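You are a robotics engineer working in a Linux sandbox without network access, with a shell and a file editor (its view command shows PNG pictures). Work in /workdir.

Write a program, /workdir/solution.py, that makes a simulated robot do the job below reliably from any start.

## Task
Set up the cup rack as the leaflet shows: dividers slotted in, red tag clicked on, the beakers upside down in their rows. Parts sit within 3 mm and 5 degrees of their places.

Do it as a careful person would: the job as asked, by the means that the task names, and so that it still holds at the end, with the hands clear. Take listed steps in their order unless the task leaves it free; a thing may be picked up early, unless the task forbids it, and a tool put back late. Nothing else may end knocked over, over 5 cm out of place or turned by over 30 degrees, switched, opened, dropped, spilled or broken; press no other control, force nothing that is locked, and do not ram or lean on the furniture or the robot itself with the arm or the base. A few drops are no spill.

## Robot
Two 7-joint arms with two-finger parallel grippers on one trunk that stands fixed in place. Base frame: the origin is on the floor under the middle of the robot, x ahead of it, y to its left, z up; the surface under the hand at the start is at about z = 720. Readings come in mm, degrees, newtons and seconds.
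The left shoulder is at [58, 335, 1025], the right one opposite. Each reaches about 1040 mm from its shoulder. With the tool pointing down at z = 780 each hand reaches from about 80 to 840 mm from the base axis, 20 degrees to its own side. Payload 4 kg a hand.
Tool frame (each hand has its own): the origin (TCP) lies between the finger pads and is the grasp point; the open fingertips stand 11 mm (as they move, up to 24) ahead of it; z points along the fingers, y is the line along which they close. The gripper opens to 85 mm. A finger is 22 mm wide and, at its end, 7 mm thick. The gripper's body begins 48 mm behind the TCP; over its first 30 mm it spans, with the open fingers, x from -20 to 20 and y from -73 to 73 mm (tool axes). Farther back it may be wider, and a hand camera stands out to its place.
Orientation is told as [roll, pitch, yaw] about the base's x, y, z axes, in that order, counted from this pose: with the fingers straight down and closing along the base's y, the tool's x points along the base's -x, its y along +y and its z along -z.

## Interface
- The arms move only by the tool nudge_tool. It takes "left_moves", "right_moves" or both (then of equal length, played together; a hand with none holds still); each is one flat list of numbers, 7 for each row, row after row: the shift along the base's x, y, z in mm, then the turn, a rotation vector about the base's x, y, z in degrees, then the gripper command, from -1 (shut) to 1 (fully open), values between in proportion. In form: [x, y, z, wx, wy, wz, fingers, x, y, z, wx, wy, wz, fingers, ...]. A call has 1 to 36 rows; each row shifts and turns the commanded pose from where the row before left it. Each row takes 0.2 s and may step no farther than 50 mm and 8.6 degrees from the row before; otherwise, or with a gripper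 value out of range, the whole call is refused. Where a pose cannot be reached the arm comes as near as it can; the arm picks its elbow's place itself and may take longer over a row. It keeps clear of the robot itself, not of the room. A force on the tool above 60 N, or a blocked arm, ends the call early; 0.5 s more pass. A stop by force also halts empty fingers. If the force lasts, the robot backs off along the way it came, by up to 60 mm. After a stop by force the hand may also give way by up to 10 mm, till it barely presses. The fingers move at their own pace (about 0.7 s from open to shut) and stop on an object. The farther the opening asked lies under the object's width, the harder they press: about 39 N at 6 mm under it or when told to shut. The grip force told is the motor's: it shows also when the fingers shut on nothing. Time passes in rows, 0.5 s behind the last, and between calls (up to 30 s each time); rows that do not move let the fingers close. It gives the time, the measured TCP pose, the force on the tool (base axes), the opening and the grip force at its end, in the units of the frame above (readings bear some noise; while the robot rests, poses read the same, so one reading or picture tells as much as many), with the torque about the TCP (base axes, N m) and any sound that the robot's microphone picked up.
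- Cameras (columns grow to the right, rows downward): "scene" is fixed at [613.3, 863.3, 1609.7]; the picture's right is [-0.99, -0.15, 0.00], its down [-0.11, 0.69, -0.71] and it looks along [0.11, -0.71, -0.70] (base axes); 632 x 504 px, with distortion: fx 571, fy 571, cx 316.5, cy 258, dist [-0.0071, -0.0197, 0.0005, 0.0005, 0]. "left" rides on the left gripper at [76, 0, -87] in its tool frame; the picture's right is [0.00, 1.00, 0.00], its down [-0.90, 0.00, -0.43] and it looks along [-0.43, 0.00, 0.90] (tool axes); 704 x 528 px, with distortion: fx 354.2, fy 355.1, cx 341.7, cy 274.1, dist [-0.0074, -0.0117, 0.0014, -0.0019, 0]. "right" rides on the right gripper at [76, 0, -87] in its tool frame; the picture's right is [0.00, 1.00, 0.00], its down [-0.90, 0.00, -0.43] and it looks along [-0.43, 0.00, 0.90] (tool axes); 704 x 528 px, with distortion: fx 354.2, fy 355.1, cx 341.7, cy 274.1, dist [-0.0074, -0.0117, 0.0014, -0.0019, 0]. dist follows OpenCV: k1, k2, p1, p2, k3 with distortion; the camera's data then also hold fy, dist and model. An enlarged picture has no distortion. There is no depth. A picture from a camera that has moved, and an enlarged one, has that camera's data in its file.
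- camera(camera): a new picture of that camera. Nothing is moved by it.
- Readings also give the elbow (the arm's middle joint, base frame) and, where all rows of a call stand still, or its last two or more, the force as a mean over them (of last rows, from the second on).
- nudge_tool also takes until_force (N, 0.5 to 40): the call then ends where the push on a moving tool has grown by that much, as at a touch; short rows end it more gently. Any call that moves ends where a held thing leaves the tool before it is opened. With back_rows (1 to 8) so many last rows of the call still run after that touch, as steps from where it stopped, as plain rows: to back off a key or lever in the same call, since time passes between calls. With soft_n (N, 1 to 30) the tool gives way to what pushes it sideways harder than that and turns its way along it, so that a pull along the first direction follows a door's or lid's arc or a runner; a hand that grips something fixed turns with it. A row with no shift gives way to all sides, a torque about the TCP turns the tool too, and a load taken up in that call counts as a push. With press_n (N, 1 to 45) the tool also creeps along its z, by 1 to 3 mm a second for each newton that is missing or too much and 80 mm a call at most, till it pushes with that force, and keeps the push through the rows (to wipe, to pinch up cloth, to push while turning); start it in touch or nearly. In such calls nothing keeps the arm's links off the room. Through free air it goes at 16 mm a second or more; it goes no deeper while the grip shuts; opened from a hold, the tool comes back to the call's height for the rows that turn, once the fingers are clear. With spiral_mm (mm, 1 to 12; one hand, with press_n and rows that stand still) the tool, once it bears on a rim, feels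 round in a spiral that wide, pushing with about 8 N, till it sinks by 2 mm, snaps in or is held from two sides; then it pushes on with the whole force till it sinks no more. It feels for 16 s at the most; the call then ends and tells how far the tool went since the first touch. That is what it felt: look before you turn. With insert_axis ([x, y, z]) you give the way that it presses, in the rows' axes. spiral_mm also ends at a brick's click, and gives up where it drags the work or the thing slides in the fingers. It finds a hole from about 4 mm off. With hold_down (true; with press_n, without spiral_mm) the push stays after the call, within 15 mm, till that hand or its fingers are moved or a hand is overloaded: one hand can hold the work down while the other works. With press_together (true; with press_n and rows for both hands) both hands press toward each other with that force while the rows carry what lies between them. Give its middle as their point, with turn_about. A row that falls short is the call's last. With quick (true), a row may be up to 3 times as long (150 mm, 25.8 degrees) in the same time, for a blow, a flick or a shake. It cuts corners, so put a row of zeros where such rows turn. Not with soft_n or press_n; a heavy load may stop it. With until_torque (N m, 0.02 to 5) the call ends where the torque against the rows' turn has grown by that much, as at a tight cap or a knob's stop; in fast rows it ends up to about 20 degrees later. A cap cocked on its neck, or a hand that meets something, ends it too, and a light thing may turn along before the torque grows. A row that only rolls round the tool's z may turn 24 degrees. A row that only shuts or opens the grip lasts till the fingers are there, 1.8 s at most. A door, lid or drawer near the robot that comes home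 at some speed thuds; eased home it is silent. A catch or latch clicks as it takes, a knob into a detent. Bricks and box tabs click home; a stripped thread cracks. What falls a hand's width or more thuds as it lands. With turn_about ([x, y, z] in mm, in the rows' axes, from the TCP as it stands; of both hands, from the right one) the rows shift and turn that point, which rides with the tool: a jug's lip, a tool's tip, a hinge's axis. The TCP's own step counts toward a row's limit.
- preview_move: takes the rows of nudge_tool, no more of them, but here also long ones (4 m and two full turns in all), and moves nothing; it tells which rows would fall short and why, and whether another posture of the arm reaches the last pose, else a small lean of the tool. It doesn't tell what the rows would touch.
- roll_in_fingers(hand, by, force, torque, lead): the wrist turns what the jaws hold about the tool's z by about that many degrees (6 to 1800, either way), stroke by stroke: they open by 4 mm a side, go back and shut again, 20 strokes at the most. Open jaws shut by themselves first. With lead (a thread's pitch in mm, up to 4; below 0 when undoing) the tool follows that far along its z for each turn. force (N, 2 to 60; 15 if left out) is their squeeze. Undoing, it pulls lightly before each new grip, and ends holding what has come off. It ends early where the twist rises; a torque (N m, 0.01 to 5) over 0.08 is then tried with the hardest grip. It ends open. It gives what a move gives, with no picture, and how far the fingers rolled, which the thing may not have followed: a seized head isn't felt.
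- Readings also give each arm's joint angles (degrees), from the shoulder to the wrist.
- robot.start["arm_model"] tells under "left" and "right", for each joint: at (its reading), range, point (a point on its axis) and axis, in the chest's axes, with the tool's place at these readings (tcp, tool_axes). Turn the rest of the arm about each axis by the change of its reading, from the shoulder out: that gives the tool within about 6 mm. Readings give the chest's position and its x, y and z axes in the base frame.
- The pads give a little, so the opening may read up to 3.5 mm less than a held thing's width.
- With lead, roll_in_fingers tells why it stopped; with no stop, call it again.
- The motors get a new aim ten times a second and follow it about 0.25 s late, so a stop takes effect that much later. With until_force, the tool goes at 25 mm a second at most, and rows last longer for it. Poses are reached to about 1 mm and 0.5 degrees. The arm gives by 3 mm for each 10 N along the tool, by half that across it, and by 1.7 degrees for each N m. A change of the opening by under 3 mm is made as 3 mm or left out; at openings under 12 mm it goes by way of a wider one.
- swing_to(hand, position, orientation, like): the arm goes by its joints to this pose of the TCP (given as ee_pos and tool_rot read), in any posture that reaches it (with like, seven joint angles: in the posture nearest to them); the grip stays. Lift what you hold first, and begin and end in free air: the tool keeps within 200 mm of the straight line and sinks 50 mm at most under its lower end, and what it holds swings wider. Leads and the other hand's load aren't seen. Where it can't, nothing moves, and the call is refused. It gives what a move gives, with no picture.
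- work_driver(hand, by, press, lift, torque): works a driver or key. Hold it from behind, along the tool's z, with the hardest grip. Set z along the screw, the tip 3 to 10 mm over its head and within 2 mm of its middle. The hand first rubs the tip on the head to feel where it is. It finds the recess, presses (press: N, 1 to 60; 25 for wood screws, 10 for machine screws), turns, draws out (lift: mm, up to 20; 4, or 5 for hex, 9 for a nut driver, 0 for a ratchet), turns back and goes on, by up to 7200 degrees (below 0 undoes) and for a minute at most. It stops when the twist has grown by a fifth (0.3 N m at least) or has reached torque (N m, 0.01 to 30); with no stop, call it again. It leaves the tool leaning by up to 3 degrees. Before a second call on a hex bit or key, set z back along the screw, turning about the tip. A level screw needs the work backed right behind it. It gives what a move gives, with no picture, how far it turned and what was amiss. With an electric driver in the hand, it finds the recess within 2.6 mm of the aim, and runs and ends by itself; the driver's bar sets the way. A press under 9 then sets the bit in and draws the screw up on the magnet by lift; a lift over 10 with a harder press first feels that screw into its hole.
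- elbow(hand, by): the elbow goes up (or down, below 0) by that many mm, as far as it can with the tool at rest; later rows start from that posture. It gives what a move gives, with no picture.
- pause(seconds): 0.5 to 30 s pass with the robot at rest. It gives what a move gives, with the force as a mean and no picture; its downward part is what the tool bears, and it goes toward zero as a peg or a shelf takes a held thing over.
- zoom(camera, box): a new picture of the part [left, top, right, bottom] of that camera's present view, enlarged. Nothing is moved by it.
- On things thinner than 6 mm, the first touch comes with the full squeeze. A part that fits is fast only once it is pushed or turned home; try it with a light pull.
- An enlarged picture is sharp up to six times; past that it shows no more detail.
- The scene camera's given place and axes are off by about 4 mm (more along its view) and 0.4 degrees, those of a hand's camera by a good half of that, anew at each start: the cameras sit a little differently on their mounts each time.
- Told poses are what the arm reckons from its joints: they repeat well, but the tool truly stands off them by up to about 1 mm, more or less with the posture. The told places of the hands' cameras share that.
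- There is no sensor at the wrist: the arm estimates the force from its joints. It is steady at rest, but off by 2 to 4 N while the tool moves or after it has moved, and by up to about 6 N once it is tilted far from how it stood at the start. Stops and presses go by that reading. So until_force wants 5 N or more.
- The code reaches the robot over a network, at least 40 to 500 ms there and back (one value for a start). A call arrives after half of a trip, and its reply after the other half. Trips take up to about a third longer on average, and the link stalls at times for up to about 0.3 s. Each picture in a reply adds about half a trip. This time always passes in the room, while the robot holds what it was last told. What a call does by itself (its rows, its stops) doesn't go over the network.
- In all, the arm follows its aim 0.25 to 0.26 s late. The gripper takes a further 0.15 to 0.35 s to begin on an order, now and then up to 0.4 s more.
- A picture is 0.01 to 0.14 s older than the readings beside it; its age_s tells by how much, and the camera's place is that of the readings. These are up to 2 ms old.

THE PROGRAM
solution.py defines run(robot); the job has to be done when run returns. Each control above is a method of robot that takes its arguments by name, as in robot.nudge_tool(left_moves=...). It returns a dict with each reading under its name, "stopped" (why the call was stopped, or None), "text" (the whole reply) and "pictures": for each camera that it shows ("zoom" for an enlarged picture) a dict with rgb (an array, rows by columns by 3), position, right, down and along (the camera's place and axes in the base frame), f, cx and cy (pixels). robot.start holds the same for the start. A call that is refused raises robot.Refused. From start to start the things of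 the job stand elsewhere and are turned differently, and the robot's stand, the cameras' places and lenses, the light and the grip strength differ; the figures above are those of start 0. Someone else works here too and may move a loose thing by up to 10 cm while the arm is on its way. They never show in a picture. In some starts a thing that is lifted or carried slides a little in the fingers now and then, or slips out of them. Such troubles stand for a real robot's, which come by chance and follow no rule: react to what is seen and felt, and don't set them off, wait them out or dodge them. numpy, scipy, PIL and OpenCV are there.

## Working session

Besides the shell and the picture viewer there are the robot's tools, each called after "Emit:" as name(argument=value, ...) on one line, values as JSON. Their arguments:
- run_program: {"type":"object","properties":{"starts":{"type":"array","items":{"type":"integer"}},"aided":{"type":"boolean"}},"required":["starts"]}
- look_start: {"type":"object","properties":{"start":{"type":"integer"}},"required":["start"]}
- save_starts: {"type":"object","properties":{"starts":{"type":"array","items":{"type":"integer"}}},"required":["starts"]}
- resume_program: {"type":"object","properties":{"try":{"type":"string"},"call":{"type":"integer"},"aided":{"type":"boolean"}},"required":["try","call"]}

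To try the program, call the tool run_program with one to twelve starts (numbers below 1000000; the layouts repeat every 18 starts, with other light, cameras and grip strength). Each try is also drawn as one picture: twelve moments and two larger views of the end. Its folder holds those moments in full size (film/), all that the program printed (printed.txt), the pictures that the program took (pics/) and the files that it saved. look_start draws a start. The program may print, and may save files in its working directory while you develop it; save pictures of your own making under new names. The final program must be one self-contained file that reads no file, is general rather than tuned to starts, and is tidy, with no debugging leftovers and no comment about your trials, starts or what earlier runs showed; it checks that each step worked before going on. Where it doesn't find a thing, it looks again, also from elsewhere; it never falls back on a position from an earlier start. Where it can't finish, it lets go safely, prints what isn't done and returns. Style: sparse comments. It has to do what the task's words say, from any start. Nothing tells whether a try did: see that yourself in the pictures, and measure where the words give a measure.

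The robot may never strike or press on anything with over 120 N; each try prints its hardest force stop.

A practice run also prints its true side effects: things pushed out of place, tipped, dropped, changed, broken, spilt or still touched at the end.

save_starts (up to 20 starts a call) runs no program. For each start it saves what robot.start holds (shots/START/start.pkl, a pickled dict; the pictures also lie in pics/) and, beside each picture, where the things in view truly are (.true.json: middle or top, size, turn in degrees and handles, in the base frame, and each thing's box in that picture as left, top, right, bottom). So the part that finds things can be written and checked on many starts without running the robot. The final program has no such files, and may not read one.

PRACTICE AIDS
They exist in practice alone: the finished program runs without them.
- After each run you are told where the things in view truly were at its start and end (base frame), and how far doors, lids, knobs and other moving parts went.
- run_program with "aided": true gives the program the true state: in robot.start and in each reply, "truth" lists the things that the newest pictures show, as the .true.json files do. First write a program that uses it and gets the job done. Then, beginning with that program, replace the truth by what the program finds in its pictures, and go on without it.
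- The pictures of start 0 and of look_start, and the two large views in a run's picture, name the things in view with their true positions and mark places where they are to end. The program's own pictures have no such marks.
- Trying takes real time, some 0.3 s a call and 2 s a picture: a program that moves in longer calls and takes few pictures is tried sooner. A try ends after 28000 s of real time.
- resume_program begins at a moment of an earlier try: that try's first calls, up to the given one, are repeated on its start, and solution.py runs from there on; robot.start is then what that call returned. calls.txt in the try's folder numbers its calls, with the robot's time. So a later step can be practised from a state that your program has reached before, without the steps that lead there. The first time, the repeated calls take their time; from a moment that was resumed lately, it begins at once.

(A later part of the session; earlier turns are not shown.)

```bash
cd /workdir && sed -n 420,980p solution.py
```

```text
        self.screens = list(screens)
        self.layers = {}

    def shift(self, by):
        self.eye, self.axes = apply(by, self.eye), by[:3, :3] @ self.axes

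    def project(self, points):
        c = (np.asarray(points, float) - self.eye) @ self.axes
        x, y = np.moveaxis(np.clip(c[..., :2] / np.maximum(c[..., 2:], 1.0), -1.6, 1.6), -1, 0)
        k1, k2, p1, p2 = self.dist[:4]
        r = x * x + y * y
        g = 1 + k1 * r + k2 * r * r
        bent = [x * g + 2 * p1 * x * y + p2 * (r + 2 * x * x), y * g + p1 * (r + 2 * y * y) + 2 * p2 * x * y]
        return np.stack(bent, -1) * self.focal + self.middle

    def rays(self, pixels):
        xy = ((np.asarray(pixels, float) - self.middle) / self.focal).reshape(-1, 1, 2)
        xy = cv2.undistortPoints(xy, np.eye(3), self.dist).reshape(-1, 2)
        return np.c_[xy, np.ones(len(xy))] @ self.axes.T

    def on_level(self, pixels, z):
        rays = self.rays(pixels)
        return self.eye + rays * (z - self.eye[2]) / np.minimum(rays[:, 2:], -0.05)

    def scale(self, points):
        """Pixels per mm at these points."""
        return self.focal[0] / np.maximum((np.asarray(points) - self.eye) @ self.axes[:, 2], 1.0)

    def shows(self, points, screens=(), margin=1.0):
        uv = self.project(points)
        inside = ((uv > 3) & (uv < self.size - 4)).all(-1)
        return inside & ~hidden(self.eye, points, self.screens + list(screens), margin)

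    def layer(self, name):
        if name not in self.layers:
            r, g, b = np.moveaxis(cv2.GaussianBlur(self.rgb, (0, 0), 0.7), -1, 0)
            self.layers[name] = LAYERS[name](r, g, b).astype(np.float32)
        return self.layers[name]

    def read(self, name, pixels):
        uv = np.moveaxis(np.asarray(pixels), -1, 0)
        return ndimage.map_coordinates(self.layer(name), uv[::-1], order=1, mode="nearest")

    def flat(self, name, pose, half, step):
        """The layer as it lies in the pose's xy plane: index 0 runs along its x, index 1 along its y."""
        xs, ys = (np.arange(-h, h + step / 2, step) for h in half)
        points = apply(pose, grid(xs, ys, [0.0])).reshape(len(xs), len(ys), 3)
        uv = self.project(points).astype(np.float32)
        return cv2.remap(self.layer(name), uv[..., 0], uv[..., 1], cv2.INTER_LINEAR), points


def whiteness(r, g, b):
    """1 where it is lighter than the table, 0 where dark or coloured, and a half where it may be either."""
    least, most = np.minimum(np.minimum(r, g), b), np.maximum(np.maximum(r, g), b)
    plain = least > 0.68 * most
    table = np.median(g[plain & (g > 85)])
    return plain * (0.5 * (g > 0.6 * table) + 0.5 * (g > 1.2 * table))


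LAYERS = {
    "light": lambda r, g, b: (r + g + b) / 3,
    "r": lambda r, g, b: r,
    "b": lambda r, g, b: b,
    "log": lambda r, g, b: 60 * np.log((r + g + b) / 3 + 12),
    "blue": lambda r, g, b: b - r,
    "red": lambda r, g, b: 200 * (r - g) / (r + g + 30),
    "green": lambda r, g, b: 200 * (g - r) / (r + g + 30),
    "brown ring": lambda r, g, b: g,
    "green ring": lambda r, g, b: r,
    "white ring": lambda r, g, b: 255 * (r - b) / (r + 10),
    "is blue": lambda r, g, b: (b - r > 0.22 * (b + r) + 8) & (b > 1.15 * g),
    "is red": lambda r, g, b: (r - g > 0.13 * (r + g) + 12) & (g - b < 0.21 * (r - b)),
    "is green": lambda r, g, b: (g > 1.2 * r + 5) & (g > 1.15 * b + 5),
    "is brown": lambda r, g, b: np.clip((r - 1.07 * g) / (0.23 * g + 3), 0, 1) * (g - b > 0.15 * (r - b)),
    "is white": whiteness,
}
# For each kind of part, the layer that tells its colour and the one that falls off at its outline.
COLOUR = {**dict.fromkeys(DIVIDERS, "is blue"), "tag": "is red", **{colour: f"is {colour}" for colour in ROWS}}
OUTLINE = {**dict.fromkeys(DIVIDERS, "blue"), "tag": "red", "brown": "red", "green": "green", "white": "log"}


@dataclass
class Edges:
    """Points of a model with the direction of the edge there and the side where the layer falls off."""
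    points: np.ndarray
    along: np.ndarray
    out: np.ndarray
    layer: str
    contrast: float
    weight: float = 1.0

    def only(self, mask):
        return Edges(self.points[mask], self.along[mask], self.out[mask], self.layer, self.contrast, self.weight)


def edge_lines(lines, spacing, layer, contrast, weight=1.0):
    rows = []
    for a, b, out in lines:
        a, b = np.array(a, float), np.array(b, float)
        n = int(np.clip(round(np.linalg.norm(b - a) / spacing), 1, 72))
        rows += [(a + (b - a) * (i + 0.5) / n, unit(b - a), out) for i in range(n)]
    return Edges(*np.array(rows, float).reshape(-1, 3, 3).transpose(1, 0, 2), layer, contrast, weight)


def snap(view, edges, pose, reach):
    """Image normals of the edges, how far along them the picture's edges lie, and which were found."""
    points = apply(pose, edges.points)
    uv = view.project(points)
    tangent = unit(view.project(points + 0.1 * edges.along @ pose[:3, :3].T) - uv)
    normal = tangent[:, ::-1] * [1, -1]
    normal *= np.sign(((view.project(points + 0.1 * edges.out @ pose[:3, :3].T) - uv) * normal).sum(1))[:, None]
    limit = np.maximum(reach * view.scale(points), 2.0)
    ticks = np.arange(-np.ceil(limit.max()) - 1, np.ceil(limit.max()) + 1.1, 0.5)
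    line = uv[:, None] + ticks[:, None] * normal[:, None]
    profile = np.mean([view.read(edges.layer, line + k * tangent[:, None]) for k in (-1.5, 0, 1.5)], axis=0)
    fall = -ndimage.gaussian_filter1d(profile, 1.6, axis=1, order=1, mode="nearest") * 2
    near = np.abs(ticks) / limit[:, None]
    best = np.argmax(np.where(near <= 1, fall * (1 - 0.4 * near ** 2), -np.inf), axis=1)
    best = np.clip(best, 1, len(ticks) - 2)
    before, peak, after = (fall[np.arange(len(best)), best + k] for k in (-1, 0, 1))
    offset = ticks[best] + 0.5 * np.clip((after - before) / (2 * (2 * peak - before - after) + 1e-6), -1, 1)
    return normal, offset, (peak > edges.contrast) & (peak >= np.maximum(before, after) * 0.97)


def fit(sight, pose, freedom, reaches, level=False, slack=0.0):
    """Moves a model onto the edges in one or more views.

    sight(pose) lists (view, edges); freedom is the expected error along and about the pose's own axes,
    or with `level` the base's; each view may be off by about `slack` on its own.
    Gives the new pose and the share of the edge points that bear it out.
    """
    axes, start, share = inverse(placed_at(pose, (0, 0, 0))) if level else np.eye(4), pose, 0.0
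    for reach in reaches:
        rows, misses, spreads, weights, total, seen = [], [], [], [], 0, sight(pose)
        for view, edges in seen:
            if not len(edges.points):
                continue
            own = np.eye(len(seen))[[v for v, _ in seen].index(view)]
            normal, offset, found = snap(view, edges, pose, reach)
            points = apply(pose, edges.points)
            uv, scale = view.project(points), view.scale(points)
            moved = [view.project(apply(pose @ axes @ frame(*np.split(0.01 * e, 2)) @ axes.T, edges.points)) for e in np.eye(6)]
            slopes = np.stack([((m - uv) * normal).sum(1) * 100 for m in moved], 1)
            rows.append(np.c_[slopes, np.kron(own, normal * scale[:, None])][found])
            misses.append(offset[found])
            spreads.append(np.maximum(0.3 * reach * scale, 0.7)[found])
            weights.append(np.full(found.sum(), edges.weight))
            total += len(points)
        if not sum(map(len, misses)):
            return pose, 0.0
        rows, misses, spreads, weights = map(np.concatenate, (rows, misses, spreads, weights))
        prior = np.maximum(np.r_[freedom, np.full(2 * len(seen), slack)], 1e-3) ** -2
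        drift = np.concatenate([*step_between(np.eye(4), axes.T @ inverse(start) @ pose @ axes), np.zeros(2 * len(seen))])
        move = 0 * drift
        for widen in (3, 2, 1, 1, 1):
            w = weights / spreads ** 2 / (1 + ((misses - rows @ move) / (widen * spreads)) ** 2) ** 2
            move = np.linalg.solve(rows.T * w @ rows + np.diag(prior), rows.T * w @ misses - prior * drift)
        pose = pose @ axes @ frame(move[:3], move[3:6]) @ axes.T
        share = (abs(misses - rows @ move) < 2 * spreads).sum() / total
    return pose, share


def fit_from_afar(fit_from, pose, spread, enough):
    """The fit from a pose or, if too few edges bear that out, the best one from many starts around it."""
    best = fit_from(pose)
    if best[1] < enough:
        offsets = np.random.default_rng(0).uniform(-1, 1, (40, 6)) * spread
        other = max((fit_from(pose @ frame(e[:3], e[3:])) for e in offsets), key=lambda f: f[1])
        best = other if other[1] > best[1] + 0.08 else best
    return best


# ---------------------------------------------------------------- finding things

def rectangle(middle, half, z, sign=1):
    (x, y), (a, b) = middle, half
    return ([((x - a, y + k * b, z), (x + a, y + k * b, z), sign * k * Y) for k in (-1, 1)] +
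            [((x + k * a, y - b, z), (x + k * a, y + b, z), sign * k * X) for k in (-1, 1)])


def mesh_lines():
    for i, j, k in itertools.product(range(-11, 12), range(-8, 9), (-1, 1)):
        x, y = MESH * [i, j]
        if (i + j) % 2:
            yield (x + 1.5 * k, y, RACK_FLOOR), (x + 1.5 * k, y + MESH[1], RACK_FLOOR), k * X
        else:
            yield (x, y + 1.5 * k, RACK_FLOOR), (x + MESH[0], y + 1.5 * k, RACK_FLOOR), k * Y


RIM_EDGES = edge_lines(rectangle((0, 0), RACK_HALF, RACK_RIM) +
                       rectangle((0, 0), RACK_HALF - RACK_WALL, RACK_RIM, -1), 4, "log", 1.0)
MESH_EDGES = edge_lines(mesh_lines(), 12, "log", 2.0, 0.3)
TRAY_EDGES = edge_lines(rectangle((0, 0), TRAY_HALF, TRAY_RIM - 1, -1), 6, "log", 3.0)
LEDGE_EDGES = edge_lines(rectangle(LEDGE, (18, 8.5), LEDGE_TOP) + rectangle(TONGUE, (9.5, 2), TONGUE_TOP), 2, "log", 1.0)
# Expected errors along and about the base's axes of a thing that stands on a known level.
STANDING = (4, 4, 0.3, 0, 0, 2)


def camera_error(view, tool, width):
    """How far the hand's camera sits from its told place, in the tool's axes, by the grey sides of the pads."""
    sides, ends = [], []
    for k in (-1, 1):
        inner, outer = k * (width / 2 + 1.4), k * (width / 2 + 6.7)
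        sides += [((11, inner, -22), (11, inner, 4), -k * Y), ((11, outer, -22), (11, outer, -2), k * Y)]
        ends += [((x, inner + 0.6 * k, -26.3), (x, outer - 2 * k, -26.3), -X) for x in (7, 11)]
    edges = [(view, edge_lines(lines, spacing, "log", 1.5)) for lines, spacing in ((sides, 1), (ends, 0.3))]
    fits = [fit(lambda _: edges, tool @ frame(shift), (4, 4, 4, 0, 0, 0), (2.5, 1.5, 1, 0.5))
            for shift in grid((-4, 0, 4), (-3, 0, 3), range(-6, 7, 3))]
    seen, share = max(fits, key=lambda f: f[1])
    return -local(tool, seen[:3, 3]) if share > 0.65 else None


def contrast(view, edges, poses):
    """How well the edges stand out at each of the poses."""
    width = max(1.0, 1.5 / view.scale(poses[0][:3, 3]))
    inner, outer = (np.array([view.project(apply(p, edges.points + k * width * edges.out)) for p in poses]) for k in (-1, 1))
    fall = view.read(edges.layer, inner) - view.read(edges.layer, outer)
    return np.tanh(fall / (8 * edges.contrast)).mean(1)


def fit_rack(view, pose, screens=(), freedom=(5, 5, 3, 0.3, 0.3, 2), reaches=(4, 2.5, 1.5, 1)):
    def sight(at):
        solids = rack_solids(at)[:-1] + list(screens)
        return [(view, e.only(view.shows(apply(at, e.points + 0.6 * Z), solids, 0))) for e in (RIM_EDGES, MESH_EDGES, LEDGE_EDGES)]
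    return fit(sight, pose, freedom, reaches)


def find_rack(view):
    """The rack by the mesh of its floor, then by its rim; None where it is not in the view."""
    below = view.on_level([view.middle], TABLE + RACK_FLOOR)[0]
    image, _ = view.flat("log", frame(below), (300, 300), 1.5)
    spectrum = abs(np.fft.fft2((image - image.mean()) * np.outer(*map(np.hanning, image.shape)), (1024, 1024)))
    yaws = np.arange(0, 90, 0.25)

    def strength(angles):
        ring = np.array([np.cos(np.radians(angles)), np.sin(np.radians(angles))]) * 1024 * 1.5 / MESH.mean()
        return np.max([ndimage.map_coordinates(spectrum, ring * k % 1024, order=1) for k in np.arange(0.97, 1.03, 0.004)], 0)

    yaw = yaws[np.argmax(strength(yaws) * strength(yaws + 90))]
    image, points = view.flat("log", frame(below, yaw * Z), (360, 360), 1.5)
    wave = np.exp(2j * np.pi * np.arange(len(image)) * 1.5 / MESH.mean())
    image = image - ndimage.gaussian_filter(image, 4)
    mesh = np.minimum(*[abs(ndimage.gaussian_filter(image * w, 5)) for w in (wave[:, None], wave[None])])
    tries = []
    for quarter, size in enumerate((RACK_HALF, RACK_HALF[::-1])):
        cover = ndimage.uniform_filter(np.sqrt(mesh), ((size - RACK_WALL) * 2 / 1.5).astype(int), mode="constant")
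        middle = points[np.unravel_index(cover.argmax(), cover.shape)] - RACK_FLOOR * Z
        guess = frame(middle, (yaw + 90 * quarter) * Z)
        if guess[:2, 1] @ middle[:2] < 0:
            guess = guess @ frame(turn=180 * Z)
        poses = [guess @ frame(d) for d in grid(np.arange(-30, 31, 2), np.arange(-30, 31, 2), [0])]
        rim = RIM_EDGES.only(view.shows(apply(guess, RIM_EDGES.points)))
        if len(rim.points) > 200:
            tries.append(fit_rack(view, poses[np.argmax(contrast(view, rim, poses))]))
    pose, share = max(tries, key=lambda t: t[1], default=(None, 0))
    return pose if share > 0.6 else None


def fit_tray(view, pose, screens):
    def sight(at):
        return [(view, TRAY_EDGES.only(view.shows(apply(at, TRAY_EDGES.points), screens)))]
    return fit(sight, pose, STANDING, (8, 5, 3, 2))


def outline(view, kind, pose):
    """The edges that bound a part in this view."""
    points = corners(kind)
    hull = points[ConvexHull(view.project(apply(pose, points))).vertices]
    eye, lines = local(pose, view.eye), []
    for a, b in zip(hull, np.roll(hull, -1, 0)):
        out = unit(np.cross(b - a, a - eye))
        if np.linalg.norm(b - a) > 2.5:
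            lines.append((a + 0.6 * unit(b - a), b - 0.6 * unit(b - a), out * np.sign(out @ a)))
    if kind in DIVIDERS:
        return edge_lines(lines, 0.7, OUTLINE[kind], 3.0)
    return edge_lines(lines, 1.0 if kind == "tag" else 2.5, OUTLINE[kind], 1.2 if kind == "white" else 2.5)


def ring_edges(colour):
    out = ring(48)
    return Edges(np.r_[out * RING[0], out * RING[1]] + 37 * Z, np.tile(np.cross(Z, out), (2, 1)), np.r_[-out, out], f"{colour} ring", 1.2)


def sight_of(views, part, screens):
    """The part's edges in each view: its outline, or the ring if it is a beaker; both for a stray beaker."""
    def sight(pose):
        for view in views:
            foot = part.kind in ROWS and unit(local(pose, view.eye) - 37 * Z)[2] > 0.25
            for edges in ([ring_edges(part.kind)] if foot else []) + ([outline(view, part.kind, pose)] if part.stray or not foot else []):
                yield view, edges.only(view.shows(apply(pose, edges.points), screens))
    return lambda pose: list(sight(pose))


def fit_part(views, part, freedom, reaches, screens=(), level=False, slack=0.0):
< truncated 30 characters > part, screens), part.pose, freedom, reaches, level, slack)


def fit_lean(views, beaker, axis):
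    """A beaker's pose if it may have swung about the axis, with its foot staying in place."""
    sight, foot = sight_of(views, replace(beaker, stray=True), ()), apply(beaker.pose, 37 * Z)
    fits = [fit(sight, pivoted(beaker.pose, foot, angle * axis), (3, 3, 3, 4, 4, 0), (6, 4, 2, 1.5)) for angle in range(-32, 33, 8)]
    return max(fits, key=lambda f: f[1] - 0.004 * apart(f[0], beaker.pose)[1])


def coloured(view, part, screens=()):
    """Whether the view has the part's colour wherever it would show the part's upper half."""
    points = apply(part.pose, 0.8 * surface(part.kind, 200)[0])
    points = points[view.shows(points, screens) & (points[:, 2] > part.place[2])]
    return not len(points) or view.read(COLOUR[part.kind], view.project(points)).mean() > (0.55 if part.kind == "white" else 0.72)


def find_dividers(view, z):
    """Dividers that stand on edge, by their bright top at the level z."""
    below = frame(view.on_level([view.middle], z)[0])
    light, points = view.flat("b", below, (330, 330), 1.0)
    blue = cv2.morphologyEx(view.flat("blue", below, (330, 330), 1.0)[0], cv2.MORPH_TOPHAT, np.ones((41, 41))) > 22
    ridge = cv2.morphologyEx(light, cv2.MORPH_TOPHAT, cv2.getStructuringElement(cv2.MORPH_ELLIPSE, (9, 9)))
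    spots = points[blue & (ridge > 0.12 * light) & (ridge > 10)][:, :2]
    angle = np.radians(np.arange(0, 180, 0.5))
    normals, found = np.c_[np.cos(angle), np.sin(angle)], []
    for _ in range(10):
        if len(spots) < 150:
            break
        across = (spots - below[:2, 3]) @ normals.T
        votes = np.array([np.convolve(np.bincount((a + 500).astype(int), minlength=1000), [1, 1, 1], "same") for a in across.T])
        k, offset = np.unravel_index(votes.argmax(), votes.shape)
        near = abs(across[:, k] + 499.5 - offset)
        line, spots = spots[near < 2.5], spots[near > 5]
        way = np.linalg.svd(line - line.mean(0), full_matrices=False)[2][0]
        along = np.sort((line - line.mean(0)) @ way)
        run = max(np.split(along, np.flatnonzero(np.diff(along) > 15) + 1), key=len)
        for kind in DIVIDERS:
            part = Part(kind, frame((*line.mean(0) + way * (run[0] + run[-1]) / 2, z - 21), heading(way) * Z))
            beyond = apply(part.pose, grid((-part.half[0] - 12, part.half[0] + 12), [0], [21]))
            if abs(np.ptp(run) - 2 * part.half[0] + 3) < 12 and view.shows(beyond).all():
                found.append(part)
    fits = [fit_part([view], p, STANDING, (4, 3), [q.solid() for q in found if q is not p], level=True) for p in found]
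    return [Part(p.kind, pose) for p, (pose, share) in zip(found, fits) if share > 0.6]


def beaker_colour(view, top):
    u, v = np.clip(view.project(top + 12 * ring(24)), 0, view.size - 1).astype(int).T
    r, g, b = np.median(view.rgb[v, u], axis=0)
    if g > 1.12 * r and g > 1.1 * b:
        return "green"
    if r > 1.25 * g and g > b:
        return "brown"
    return "white" if min(r, g, b) > max(70, 0.68 * max(r, g, b)) else None


def find_beakers(view, z):
    """Beakers that stand upside down, by the bare ring of their foot at the level z."""
    below, found = frame(view.on_level([view.middle], z)[0]), []
    for colour in ROWS:
        image, points = view.flat(f"{colour} ring", below, (260, 260), 1.0)

        def around(radius, angle):
            shift = np.float32([[1, 0, radius * np.cos(angle)], [0, 1, radius * np.sin(angle)]])
            return cv2.warpAffine(image, shift, image.shape[::-1])

        steps = [around(17.1, a) - np.maximum(around(13.5, a), around(20.6, a)) for a in np.radians(np.arange(0, 360, 22.5))]
        score = np.sort(steps, axis=0)[4]
        for top in points[(score == ndimage.maximum_filter(score, 25)) & (score > 2.5)]:
            if beaker_colour(view, top) == colour:
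                part = Part(colour, frame(top - 37 * Z))
                part.pose, share = fit_part([view], part, (3, 3, 3, 0, 0, 0), (2, 1.5, 1))
                if share > 0.6:
                    found.append(part)
    return found


class Evidence:
    """What a view says for (1) and against (-1) a part that isn't known yet, on a coarse grid of pixels."""
    STEP = 3

    def __init__(self, view, kind, world):
        axes = [np.arange(0, n, self.STEP) for n in view.size]
        self.view, self.kind, self.pixels = view, kind, grid(*axes).reshape(*map(len, axes), 2)
        rays = view.rays(self.pixels.reshape(-1, 2))
        known = [p.solid() for p in world.loose + world.seated() if COLOUR[p.kind] == COLOUR[kind]]
        self.points = view.on_level(self.pixels.reshape(-1, 2), TABLE + (35 if kind in ROWS else 15)).reshape(*map(len, axes), 3)
        self.pitch = self.STEP / view.scale(self.points)
        self.depth = depths(view.eye, rays, world.solids() + view.screens).reshape(self.pitch.shape)
        self.soft = self.say = 2 * view.read(COLOUR[kind], self.pixels) - 1

        def behind(solids, margin=0.0):
            return np.isfinite(depths(view.eye, rays, solids, margin)).reshape(self.pitch.shape)

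        if kind == "white":
            self.weigh_greys([behind([floor]) for floor in world.floors()])
            known += view.screens + rack_solids(world.rack)[:4] + [p.solid() for p in world.loose + world.seated() if p.kind in ROWS]
        elif kind in ROWS:
            # The bare ring and the glare on the glaze don't speak against a beaker.
            self.say[(self.say < 0) & ~self.wider(self.say < 0, 30)] = 0
        explained = behind(known, 2.5)
        self.say[explained] = np.minimum(self.say[explained], 0)

    def weigh_greys(self, floors):
        """Grey counts where it is lighter than what lies behind, wider than the rack's bars and not as wide as a wall."""
        light, grey = self.view.read("light", self.pixels), self.say > -0.1
        table = grey & ~np.any(floors, axis=0)
        bright = grey & (light > 1.2 * np.median(light[table]) if table.any() else False)
        self.say[grey] = (bright & ~self.wider(bright, 80))[grey]
        for floor in filter(np.any, floors):
            self.say[floor & self.wider(grey & (light > 1.4 * np.percentile(light[floor], 30)), 9)] = 1

    def wider(self, mask, width):
        """The parts of the mask that are wider than that."""
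        core = ndimage.distance_transform_edt(mask) * self.pitch > width / 2
        return mask & core.any() & (ndimage.distance_transform_edt(~core) * self.pitch < 0.6 * width)

    def blur(self, by, place):
        self.soft = ndimage.gaussian_filter(self.say, by * self.view.scale(place) / self.STEP)

    def votes(self, points):
        cells = np.moveaxis(self.view.project(points) / self.STEP, -1, 0)
        depth = ndimage.map_coordinates(self.depth, cells, order=0)
        return ndimage.map_coordinates(self.soft, cells, order=1) * ((points - self.view.eye) @ self.view.axes[:, 2] < depth + 4)

    def places(self):
        """Patches of the part's colour, those first that are most like it in size."""
        labels, _ = ndimage.label(self.say > 0.5, np.ones((3, 3)))
        size, found = 4 * HALF[self.kind][0] * HALF[self.kind][2], []
        for label in np.flatnonzero(np.bincount(labels.ravel()) > 3)[1:]:
            share = np.sum(self.pitch[labels == label] ** 2) / size
            if 0.1 < share < 3:
                found.append((abs(np.log(share)), self.points[labels == label].mean(0)))
        return [place for _, place in sorted(found, key=lambda f: f[0])]


class Silhouettes:
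    """Views of a place, and the pose in which a part best covers the patches of its colour in them."""

    def __init__(self, world, kind, place):
        span = 1.3 * np.linalg.norm(HALF[kind]) + 40
        self.world, self.kind, self.place, self.step = world, kind, place, 1 + span / 90
        self.evidence, self.leads = [], []
        self.low = np.array([*place[:2] - span, TABLE - 20])
        axes = [np.arange(a, b, self.step) for a, b in zip(self.low, [*place[:2] + span, TABLE + (160 if kind in ROWS else 75 + span / 3)])]
        self.points = grid(*axes)
        near = [s for s in world.solids() if s.distance(place) < 1.5 * span]
        self.gaps = clearance(self.points, near).reshape(*map(len, axes))
        self.votes = np.minimum(self.gaps.ravel() + 1.5, 0) - (self.gaps.ravel() > 2 * max(HALF[kind]) + 10)

    @property
    def views(self):
        return [e.view for e in self.evidence]

    def add(self, view):
        self.evidence.append(Evidence(view, self.kind, self.world))
        self.votes += self.evidence[-1].votes(self.points)

    def score(self, kind, turns, places, count):
        points, normals = (p @ np.swapaxes(turns, -1, -2) for p in surface(kind, count))
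        points, cover = points + places[..., None, :], 0.0
        for e in self.evidence:
            facing = np.maximum((unit(e.view.eye - points) * normals).sum(-1), 0)
            cover += 4 * e.votes(points) * facing * (e.view.scale(points) / e.view.scale(self.place)) ** 2
        gaps = ndimage.map_coordinates(self.gaps, np.moveaxis((points - self.low) / self.step, -1, 0), order=1, cval=-11)
        sunk = np.maximum(-1.5 - gaps, 0) * ((kind not in ROWS) | (surface(kind, count)[1][:, 2] > -0.9))
        afloat = np.maximum(abs(gaps).min(-1) - 8, 0)
        return (cover / len(self.evidence) - 0.4 * sunk).mean(-1) - 0.05 * afloat

    def best(self, kind):
        """A part of this kind at the best pose that a random search finds, and its score."""
        rng, part = np.random.default_rng(0), Part(kind, np.eye(4), True)
        order = np.argsort(-self.votes - 0.3 * rng.random(len(self.votes)))
        a, b = rng.choice(self.points[order[:max(50, (self.votes > self.votes.max() - 0.6).sum())]], (2, 3000))
        length = unit(a - b + rng.normal(size=a.shape))
        across = unit(np.cross(length, rng.normal(size=a.shape)))
        turns, places = np.stack([length, across, np.cross(length, across)], -1), (a + b) / 2
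        for k, lead in enumerate(self.leads):
            turns[k], places[k] = lead[:3, :3], lead[:3, 3]
        strides = part.freedom(1) * np.r_[(part.half / part.half.min()) ** 0.3, 1, 1, 1]
        for spread, count, detail in ((10, 120, 80), (6, 60, 120), (4, 30, 200), (2.5, 16, 300), (1.5, 8, 500), (0.8, 4, 800)):
            for e in self.evidence:
                e.blur(0.3 * spread, self.place)
            kept = np.argsort(-self.score(kind, turns, places, detail))[:count]
            turns, places = turns[kept], places[kept]
            for _ in range(10):
                noise = rng.normal(0, spread * strides, (count, 12, 6)) * (rng.random((count, 12, 6)) < 0.5)
                noise[:, 0] = 0
                tried = turns[:, None] @ Rotation.from_rotvec(noise[..., 3:].reshape(-1, 3), degrees=True).as_matrix().reshape(count, 12, 3, 3)
                moved = places[:, None] + noise[..., :3] @ np.swapaxes(turns, -1, -2)
                scores = self.score(kind, tried, moved, detail)
                turns, places = (x[np.arange(count), scores.argmax(1)] for x in (tried, moved))
        k = scores.max(1).argmax()
        part.pose[:3, :3], part.pose[:3, 3] = turns[k], places[k]
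        self.leads += [part.pose @ frame(shift * PITCH / 2 * X) for shift in (-1, 0, 1)]
        return part, scores.max()


def notch_sign(view, kind, pose, screens):
    """How clearly the notches show where this pose of a divider has them; below 0 where they are lacking."""
    marks = [0.0]
    for notch in NOTCHES[kind]:
        points = apply(pose, notch + grid(np.arange(-12, 12.1, 0.5), [0], (-4, -2, 0, 2, 4)))
        if view.shows(points, screens).mean() > 0.9:
            profile = view.read("blue", view.project(points)).reshape(-1, 5).mean(1)
            beside = np.median(np.r_[profile[:10], profile[-10:]])
            marks.append(np.clip(1 - profile[12:-12].min() / max(beside, 10), 0, 1) - 0.2)
    return 4 * sum(marks) * abs(unit(local(pose, view.eye))[1])


def mouth_sign(view, pose, screens):
    """How clearly the seam on the tag's face and the dark of its mouth show where this pose has them."""
    eye = local(pose, view.eye)
    face = apply(pose, grid(np.arange(-11, 11.1, 0.25), [6 * np.sign(eye[1])], np.arange(-1, 7.05, 0.1)))
    profile = view.read("light", view.project(face)).reshape(-1, 81).mean(0)
    seam = abs(ndimage.gaussian_filter1d(profile, 1.5) - ndimage.gaussian_filter1d(profile, 6))[28:53].max()
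    slot, lips = (apply(pose, grid(np.arange(-8, 9), np.sign(eye[1]) * np.array(ys), [-15.1])) for ys in ([0.5, 1.5], [3.6, 4.2]))
    visible = unit(eye + 15 * Z)[2] < -0.2 and view.shows(slot, screens, 0).mean() > 0.7
    slot, lips = (np.median(view.read("r", view.project(p))) for p in (slot, lips))
    return np.log(seam + 0.1) * (abs(unit(eye)[1]) > 0.35) + 6 * max(0.0, 0.8 - slot / lips) * visible


def upside_down(views, part, screens):
    """Whether the views clearly show a divider's notches at its other edge."""
    as_is, flipped = (sum(notch_sign(view, part.kind, pose, screens) for view in views) for pose in (part.pose, part.pose @ FLIP))
    return flipped > max(as_is, 0) + 1.5


def judge(views, part, screens):
    """The part fitted to the views, how well they bear its outline out, and how much speaks for its way round."""
    def fit_from(pose):
        return fit_part(views, replace(part, pose=pose), part.freedom(4), (8, 5, 4, 3), screens, slack=1.5)

    part, shares, sign = replace(part, pose=fit_from_afar(fit_from, part.pose, part.freedom(10), 0.88)[0]), [], 0.0
    for view in views:
        pose, share = fit_part([view], part, (2, 2, 2, *part.freedom(0.5)[3:]), (3, 2), screens)
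        shares.append(share)
        if part.kind in ROWS:
            sign += (share - 0.5) * sum(len(edges.points) for _, edges in sight_of([view], part, screens)(pose)) / 20
        else:
            sign += mouth_sign(view, pose, screens) if part.kind == "tag" else notch_sign(view, part.kind, pose, screens)
    return part, np.mean(np.sort(shares)[-2:]), sign


def ways_round(views, part, screens):
    """The verdicts on a part in each way round that has about its outline, the likeliest first."""
    turns = [frame(turn=90 * k * Y) for k in range(4)] if part.kind == "tag" else [np.eye(4), FLIP]
    return sorted((judge(views, replace(part, pose=part.pose @ turn), screens) for turn in turns), key=lambda verdict: -verdict[2])


# ---------------------------------------------------------------- planning

HIGH = TABLE + 100
REACH = 728.0
ELBOW_ROOM = 45.0


def circles(middles, radii):
    return (np.asarray(middles)[:, None, :2] + np.reshape(radii, (-1, 1, 1)) * ring(12)[:, :2]).reshape(-1, 2)


class World:
    """What is known of the things on the table, and the room that the arms may use."""

    def __init__(self, arms):
        self.rack, self.trays, self.clips = None, {}, []
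        self.loose, self.seats, self.tried = [], list(seats()), []
```

Emit:
run_program(starts=[300,301,302,303,304,305])

```text
start 300: the program ran to its end; ended at 6376 s after 1337 calls; force stops 0; side effects: rack white2 broken; picture: runs/035_start300/film.png
truly, at the start (base frame, mm): 
truly, at the end (base frame, mm): cup rack middle [706.0, 15.0, 747.0], turned -98.0 degrees; long divider middle [749.0, 9.0, 749.0], turned 83.0 degrees; long divider middle [681.0, 18.0, 749.0], turned 82.0 degrees; short divider middle [724.0, 82.0, 749.0], turned 173.0 degrees; short divider middle [715.0, 13.0, 749.0], turned 173.0 degrees; short divider middle [706.0, -55.0, 749.0], turned 172.0 degrees; espresso beaker middle [652.0, 56.0, 765.0], turned 37.0 degrees; espresso beaker middle [661.0, 124.0, 765.0], turned 22.0 degrees; espresso beaker middle [7124.0, 10228.0, -59999.0], turned -53.0 degrees; espresso beaker middle [642.0, -11.0, 765.0], turned 51.0 degrees; espresso beaker middle [709.0, -21.0, 765.0], turned 21.0 degrees; espresso beaker middle [702.0, -90.0, 765.0], turned 36.0 degrees; espresso beaker middle [730.0, 116.0, 765.0], turned 34.0 degrees; espresso beaker middle [720.0, 47.0, 765.0], turned 7.0 degrees; espresso beaker middle [779.0, -32.0, 765.0], turned 23.0 degrees; espresso beaker middle [769.0, -99.0, 765.0], turned 1.0 degrees
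middle short divider: the left hand did not arrive (stopped in row 7 (left hand): the held thing left the tool; the commanded pose is now the measured one)
middle short divider: it had to be freed first
middle short divider: no arm can bring it there
brown beaker 4: the right hand did not arrive (stopped in row 6 (right hand): the held thing left the tool; the commanded pose is now the measured one)
white beaker 1: the right hand did not arrive (stopped in row 5 (right hand): the held thing left the tool; the commanded pose is now the measured one)
white beaker 1: the right hand did not arrive (stopped in row 16 (right hand): the held thing left the tool; the commanded pose is now the measured one)
white beaker 1: it is not where it was taken to be
white beaker 1: the right hand did not arrive (out of reach)
white beaker 4: it was not found
white beaker 4: no arm can get at it
white beaker 4: no arm can get at it
white beaker 4: the fingers did not close on it
white beaker 4: it was not found
white beaker 4: it was not found
stopped: the white beaker 4 could not be put in
not done: white beaker 4

start 301: the program ran to its end; ended at 990 s after 526 calls; force stops 0; side effects: none; picture: runs/035_start301/film.png
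truly, at the start (base frame, mm): 
truly, at the end (base frame, mm): cup rack middle [678.0, -3.0, 747.0], turned -88.0 degrees; long divider middle [653.0, -3.0, 749.0], turned 92.0 degrees; long divider middle [722.0, -2.0, 749.0], turned 92.0 degrees; short divider middle [685.0, 67.0, 749.0], turned -178.0 degrees; short divider middle [687.0, -3.0, 749.0], turned -178.0 degrees; short divider middle [689.0, -71.0, 749.0], turned -179.0 degrees; espresso beaker middle [620.0, -39.0, 765.0], turned 40.0 degrees; espresso beaker middle [617.0, 29.0, 765.0], turned 40.0 degrees; espresso beaker middle [615.0, 98.0, 765.0], turned 39.0 degrees; espresso beaker middle [621.0, -107.0, 765.0], turned 52.0 degrees; espresso beaker middle [690.0, -106.0, 765.0], turned 70.0 degrees; espresso beaker middle [686.0, -37.0, 765.0], turned 40.0 degrees; espresso beaker middle [685.0, 100.0, 765.0], turned 38.0 degrees; espresso beaker middle [686.0, 31.0, 765.0], turned 39.0 degrees; espresso beaker middle [754.0, 34.0, 765.0], turned 23.0 degrees; espresso beaker middle [753.0, 103.0, 765.0], turned 53.0 degrees
red tag: the fingers did not close on it
the rack is set up

start 302: the program ran to its end; ended at 680 s after 366 calls; force stops 0; side effects: none; picture: runs/035_start302/film.png
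truly, at the start (base frame, mm): cup rack middle [713.0, -55.0, 747.0], turned -91.0 degrees; long divider middle [727.0, 306.0, 747.0], turned 180.0 degrees; long divider middle [727.0, 268.0, 747.0], turned 180.0 degrees; short divider middle [763.0, 228.0, 747.0], turned 180.0 degrees; short divider middle [763.0, 188.0, 747.0], turned 180.0 degrees; short divider middle [763.0, 148.0, 747.0], turned 180.0 degrees; espresso beaker middle [617.0, -356.0, 763.0], turned 0.0 degrees; espresso beaker middle [617.0, -282.0, 763.0], turned 0.0 degrees; espresso beaker middle [763.0, -430.0, 763.0], turned 0.0 degrees; espresso beaker middle [617.0, -430.0, 763.0], turned 0.0 degrees; espresso beaker middle [836.0, -356.0, 763.0], turned 0.0 degrees; espresso beaker middle [836.0, -282.0, 763.0], turned 0.0 degrees; espresso beaker middle [763.0, -356.0, 763.0], turned 0.0 degrees; espresso beaker middle [763.0, -282.0, 763.0], turned 0.0 degrees; espresso beaker middle [690.0, -356.0, 763.0], turned 0.0 degrees; espresso beaker middle [690.0, -282.0, 763.0], turned 0.0 degrees
truly, at the end (base frame, mm): cup rack middle [714.0, -55.0, 747.0], turned -91.0 degrees; long divider middle [688.0, -55.0, 749.0], turned 90.0 degrees; long divider middle [756.0, -56.0, 749.0], turned 89.0 degrees; short divider middle [723.0, 13.0, 749.0], turned 179.0 degrees; short divider middle [722.0, -56.0, 749.0], turned 179.0 degrees; short divider middle [721.0, -124.0, 749.0], turned 179.0 degrees; espresso beaker middle [654.0, -20.0, 765.0], turned 75.0 degrees; espresso beaker middle [655.0, 49.0, 765.0], turned 45.0 degrees; espresso beaker middle [654.0, -90.0, 765.0], turned 59.0 degrees; espresso beaker middle [652.0, -158.0, 765.0], turned 60.0 degrees; espresso beaker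 middle [722.0, -160.0, 765.0], turned 15.0 degrees; espresso beaker middle [722.0, -90.0, 765.0], turned 29.0 degrees; espresso beaker middle [723.0, -21.0, 765.0], turned 29.0 degrees; espresso beaker middle [724.0, 48.0, 765.0], turned 29.0 degrees; espresso beaker middle [792.0, 48.0, 765.0], turned 45.0 degrees; espresso beaker middle [792.0, -23.0, 765.0], turned 30.0 degrees
the rack is set up

start 303: the program ran to its end; ended at 834 s after 470 calls; force stops 0; side effects: none; picture: runs/035_start303/film.png
truly, at the start (base frame, mm): 
truly, at the end (base frame, mm): cup rack middle [567.0, -448.0, 747.0], turned -135.0 degrees; long divider middle [549.0, -429.0, 749.0], turned 45.0 degrees; long divider middle [598.0, -478.0, 749.0], turned 45.0 degrees; short divider middle [622.0, -404.0, 749.0], turned 135.0 degrees; short divider middle [573.0, -453.0, 749.0], turned 135.0 degrees; short divider middle [525.0, -502.0, 749.0], turned 135.0 degrees; espresso beaker middle [500.0, -429.0, 765.0], turned -7.0 degrees; espresso beaker middle [549.0, -380.0, 765.0], turned -22.0 degrees; espresso beaker middle [598.0, -331.0, 765.0], turned -22.0 degrees; espresso beaker middle [451.0, -479.0, 765.0], turned -5.0 degrees; espresso beaker middle [500.0, -526.0, 765.0], turned 7.0 degrees; espresso beaker middle [549.0, -478.0, 765.0], turned -22.0 degrees; espresso beaker middle [646.0, -380.0, 765.0], turned -8.0 degrees; espresso beaker middle [597.0, -428.0, 765.0], turned -22.0 degrees; espresso beaker middle [598.0, -526.0, 765.0], turned -23.0 degrees; espresso beaker middle [695.0, -428.0, 765.0], turned 39.0 degrees
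the rack is set up

start 304: the program ran to its end; ended at 849 s after 359 calls; force stops 0; side effects: none; picture: runs/035_start304/film.png
truly, at the start (base frame, mm): 
truly, at the end (base frame, mm): cup rack middle [718.0, -66.0, 747.0], turned -90.0 degrees; long divider middle [692.0, -66.0, 749.0], turned 90.0 degrees; long divider middle [761.0, -66.0, 749.0], turned 90.0 degrees; short divider middle [726.0, 4.0, 749.0], turned 180.0 degrees; short divider middle [727.0, -65.0, 749.0], turned 180.0 degrees; short divider middle [727.0, -135.0, 749.0], turned -180.0 degrees; espresso beaker middle [658.0, -101.0, 765.0], turned 28.0 degrees; espresso beaker middle [658.0, -30.0, 765.0], turned 29.0 degrees; espresso beaker middle [658.0, 39.0, 765.0], turned 29.0 degrees; espresso beaker middle [657.0, -169.0, 765.0], turned -15.0 degrees; espresso beaker middle [725.0, -170.0, 765.0], turned 59.0 degrees; espresso beaker middle [727.0, 37.0, 765.0], turned 44.0 degrees; espresso beaker middle [726.0, -32.0, 765.0], turned 22.0 degrees; espresso beaker middle [795.0, -169.0, 765.0], turned -15.0 degrees; colour tag middle [609.0, -166.0, 769.0], turned 90.0 degrees; draining tray middle [728.0, -351.0, 727.0], turned -91.0 degrees
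green beaker 2: it is not where it was taken to be
the rack is set up

start 305: the program ran to its end; ended at 1907 s after 585 calls; force stops 0; side effects: none; picture: runs/035_start305/film.png
truly, at the start (base frame, mm): cup rack middle [717.0, -116.0, 747.0], turned -90.0 degrees; long divider middle [744.0, 254.0, 747.0], turned 168.0 degrees; long divider middle [736.0, 217.0, 747.0], turned 168.0 degrees; short divider middle [763.0, 171.0, 747.0], turned 168.0 degrees; short divider middle [755.0, 131.0, 747.0], turned 168.0 degrees; short divider middle [746.0, 92.0, 747.0], turned 168.0 degrees; espresso beaker middle [617.0, -406.0, 763.0], turned 0.0 degrees; espresso beaker middle [617.0, -332.0, 763.0], turned 0.0 degrees; espresso beaker middle [763.0, -480.0, 763.0], turned 0.0 degrees; espresso beaker middle [617.0, -480.0, 763.0], turned 0.0 degrees; espresso beaker middle [836.0, -406.0, 763.0], turned 0.0 degrees; espresso beaker middle [836.0, -332.0, 763.0], turned 0.0 degrees; espresso beaker middle [763.0, -406.0, 763.0], turned 0.0 degrees; espresso beaker middle [763.0, -332.0, 763.0], turned 0.0 degrees; espresso beaker middle [690.0, -406.0, 763.0], turned 0.0 degrees; espresso beaker middle [690.0, -332.0, 763.0], turned 0.0 degrees
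truly, at the end (base frame, mm): cup rack middle [718.0, -116.0, 747.0], turned -90.0 degrees; long divider middle [692.0, -117.0, 749.0], turned 90.0 degrees; long divider middle [761.0, -116.0, 749.0], turned 90.0 degrees; short divider middle [726.0, -48.0, 749.0], turned -180.0 degrees; short divider middle [727.0, -117.0, 749.0], turned -180.0 degrees; short divider middle [726.0, -186.0, 749.0], turned -180.0 degrees; espresso beaker middle [618.0, -406.0, 763.0], turned 0.0 degrees; espresso beaker middle [618.0, -332.0, 763.0], turned 0.0 degrees; espresso beaker middle [764.0, -480.0, 763.0], turned 0.0 degrees; espresso beaker middle [618.0, -480.0, 763.0], turned 0.0 degrees; espresso beaker middle [915.0, -328.0, 757.0], turned -118.0 degrees; espresso beaker middle [864.0, -274.0, 754.0], turned -30.0 degrees; espresso beaker middle [727.0, -14.0, 765.0], turned 45.0 degrees; espresso beaker middle [726.0, -81.0, 765.0], turned 30.0 degrees; espresso beaker middle [796.0, -12.0, 765.0], turned 30.0 degrees; espresso beaker middle [796.0, -150.0, 765.0], turned 30.0 degrees
back long divider: the left hand did not arrive (stopped in row 5 (left hand): the held thing left the tool; the commanded pose is now the measured one)
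green beaker 3: it is not where it was taken to be
green beaker 3: it had to be freed first
green beaker 3: it had to be freed first
green beaker 3: it had to be freed first
green beaker 3: it had to be freed first
green beaker 3: it had to be freed first
green beaker 3: it had to be freed first
green beaker 3: it had to be freed first
green beaker 3: it had to be freed first
green beaker 3: it had to be freed first
green beaker 3: it had to be freed first
green beaker 3: it had to be freed first
green beaker 3: it had to be freed first
green beaker 3: it had to be freed first
stopped: the green beaker 3 could not be put in
not done: green beaker 3, green beaker 4, white beaker 1, white beaker 2, white beaker 3, white beaker 4
```

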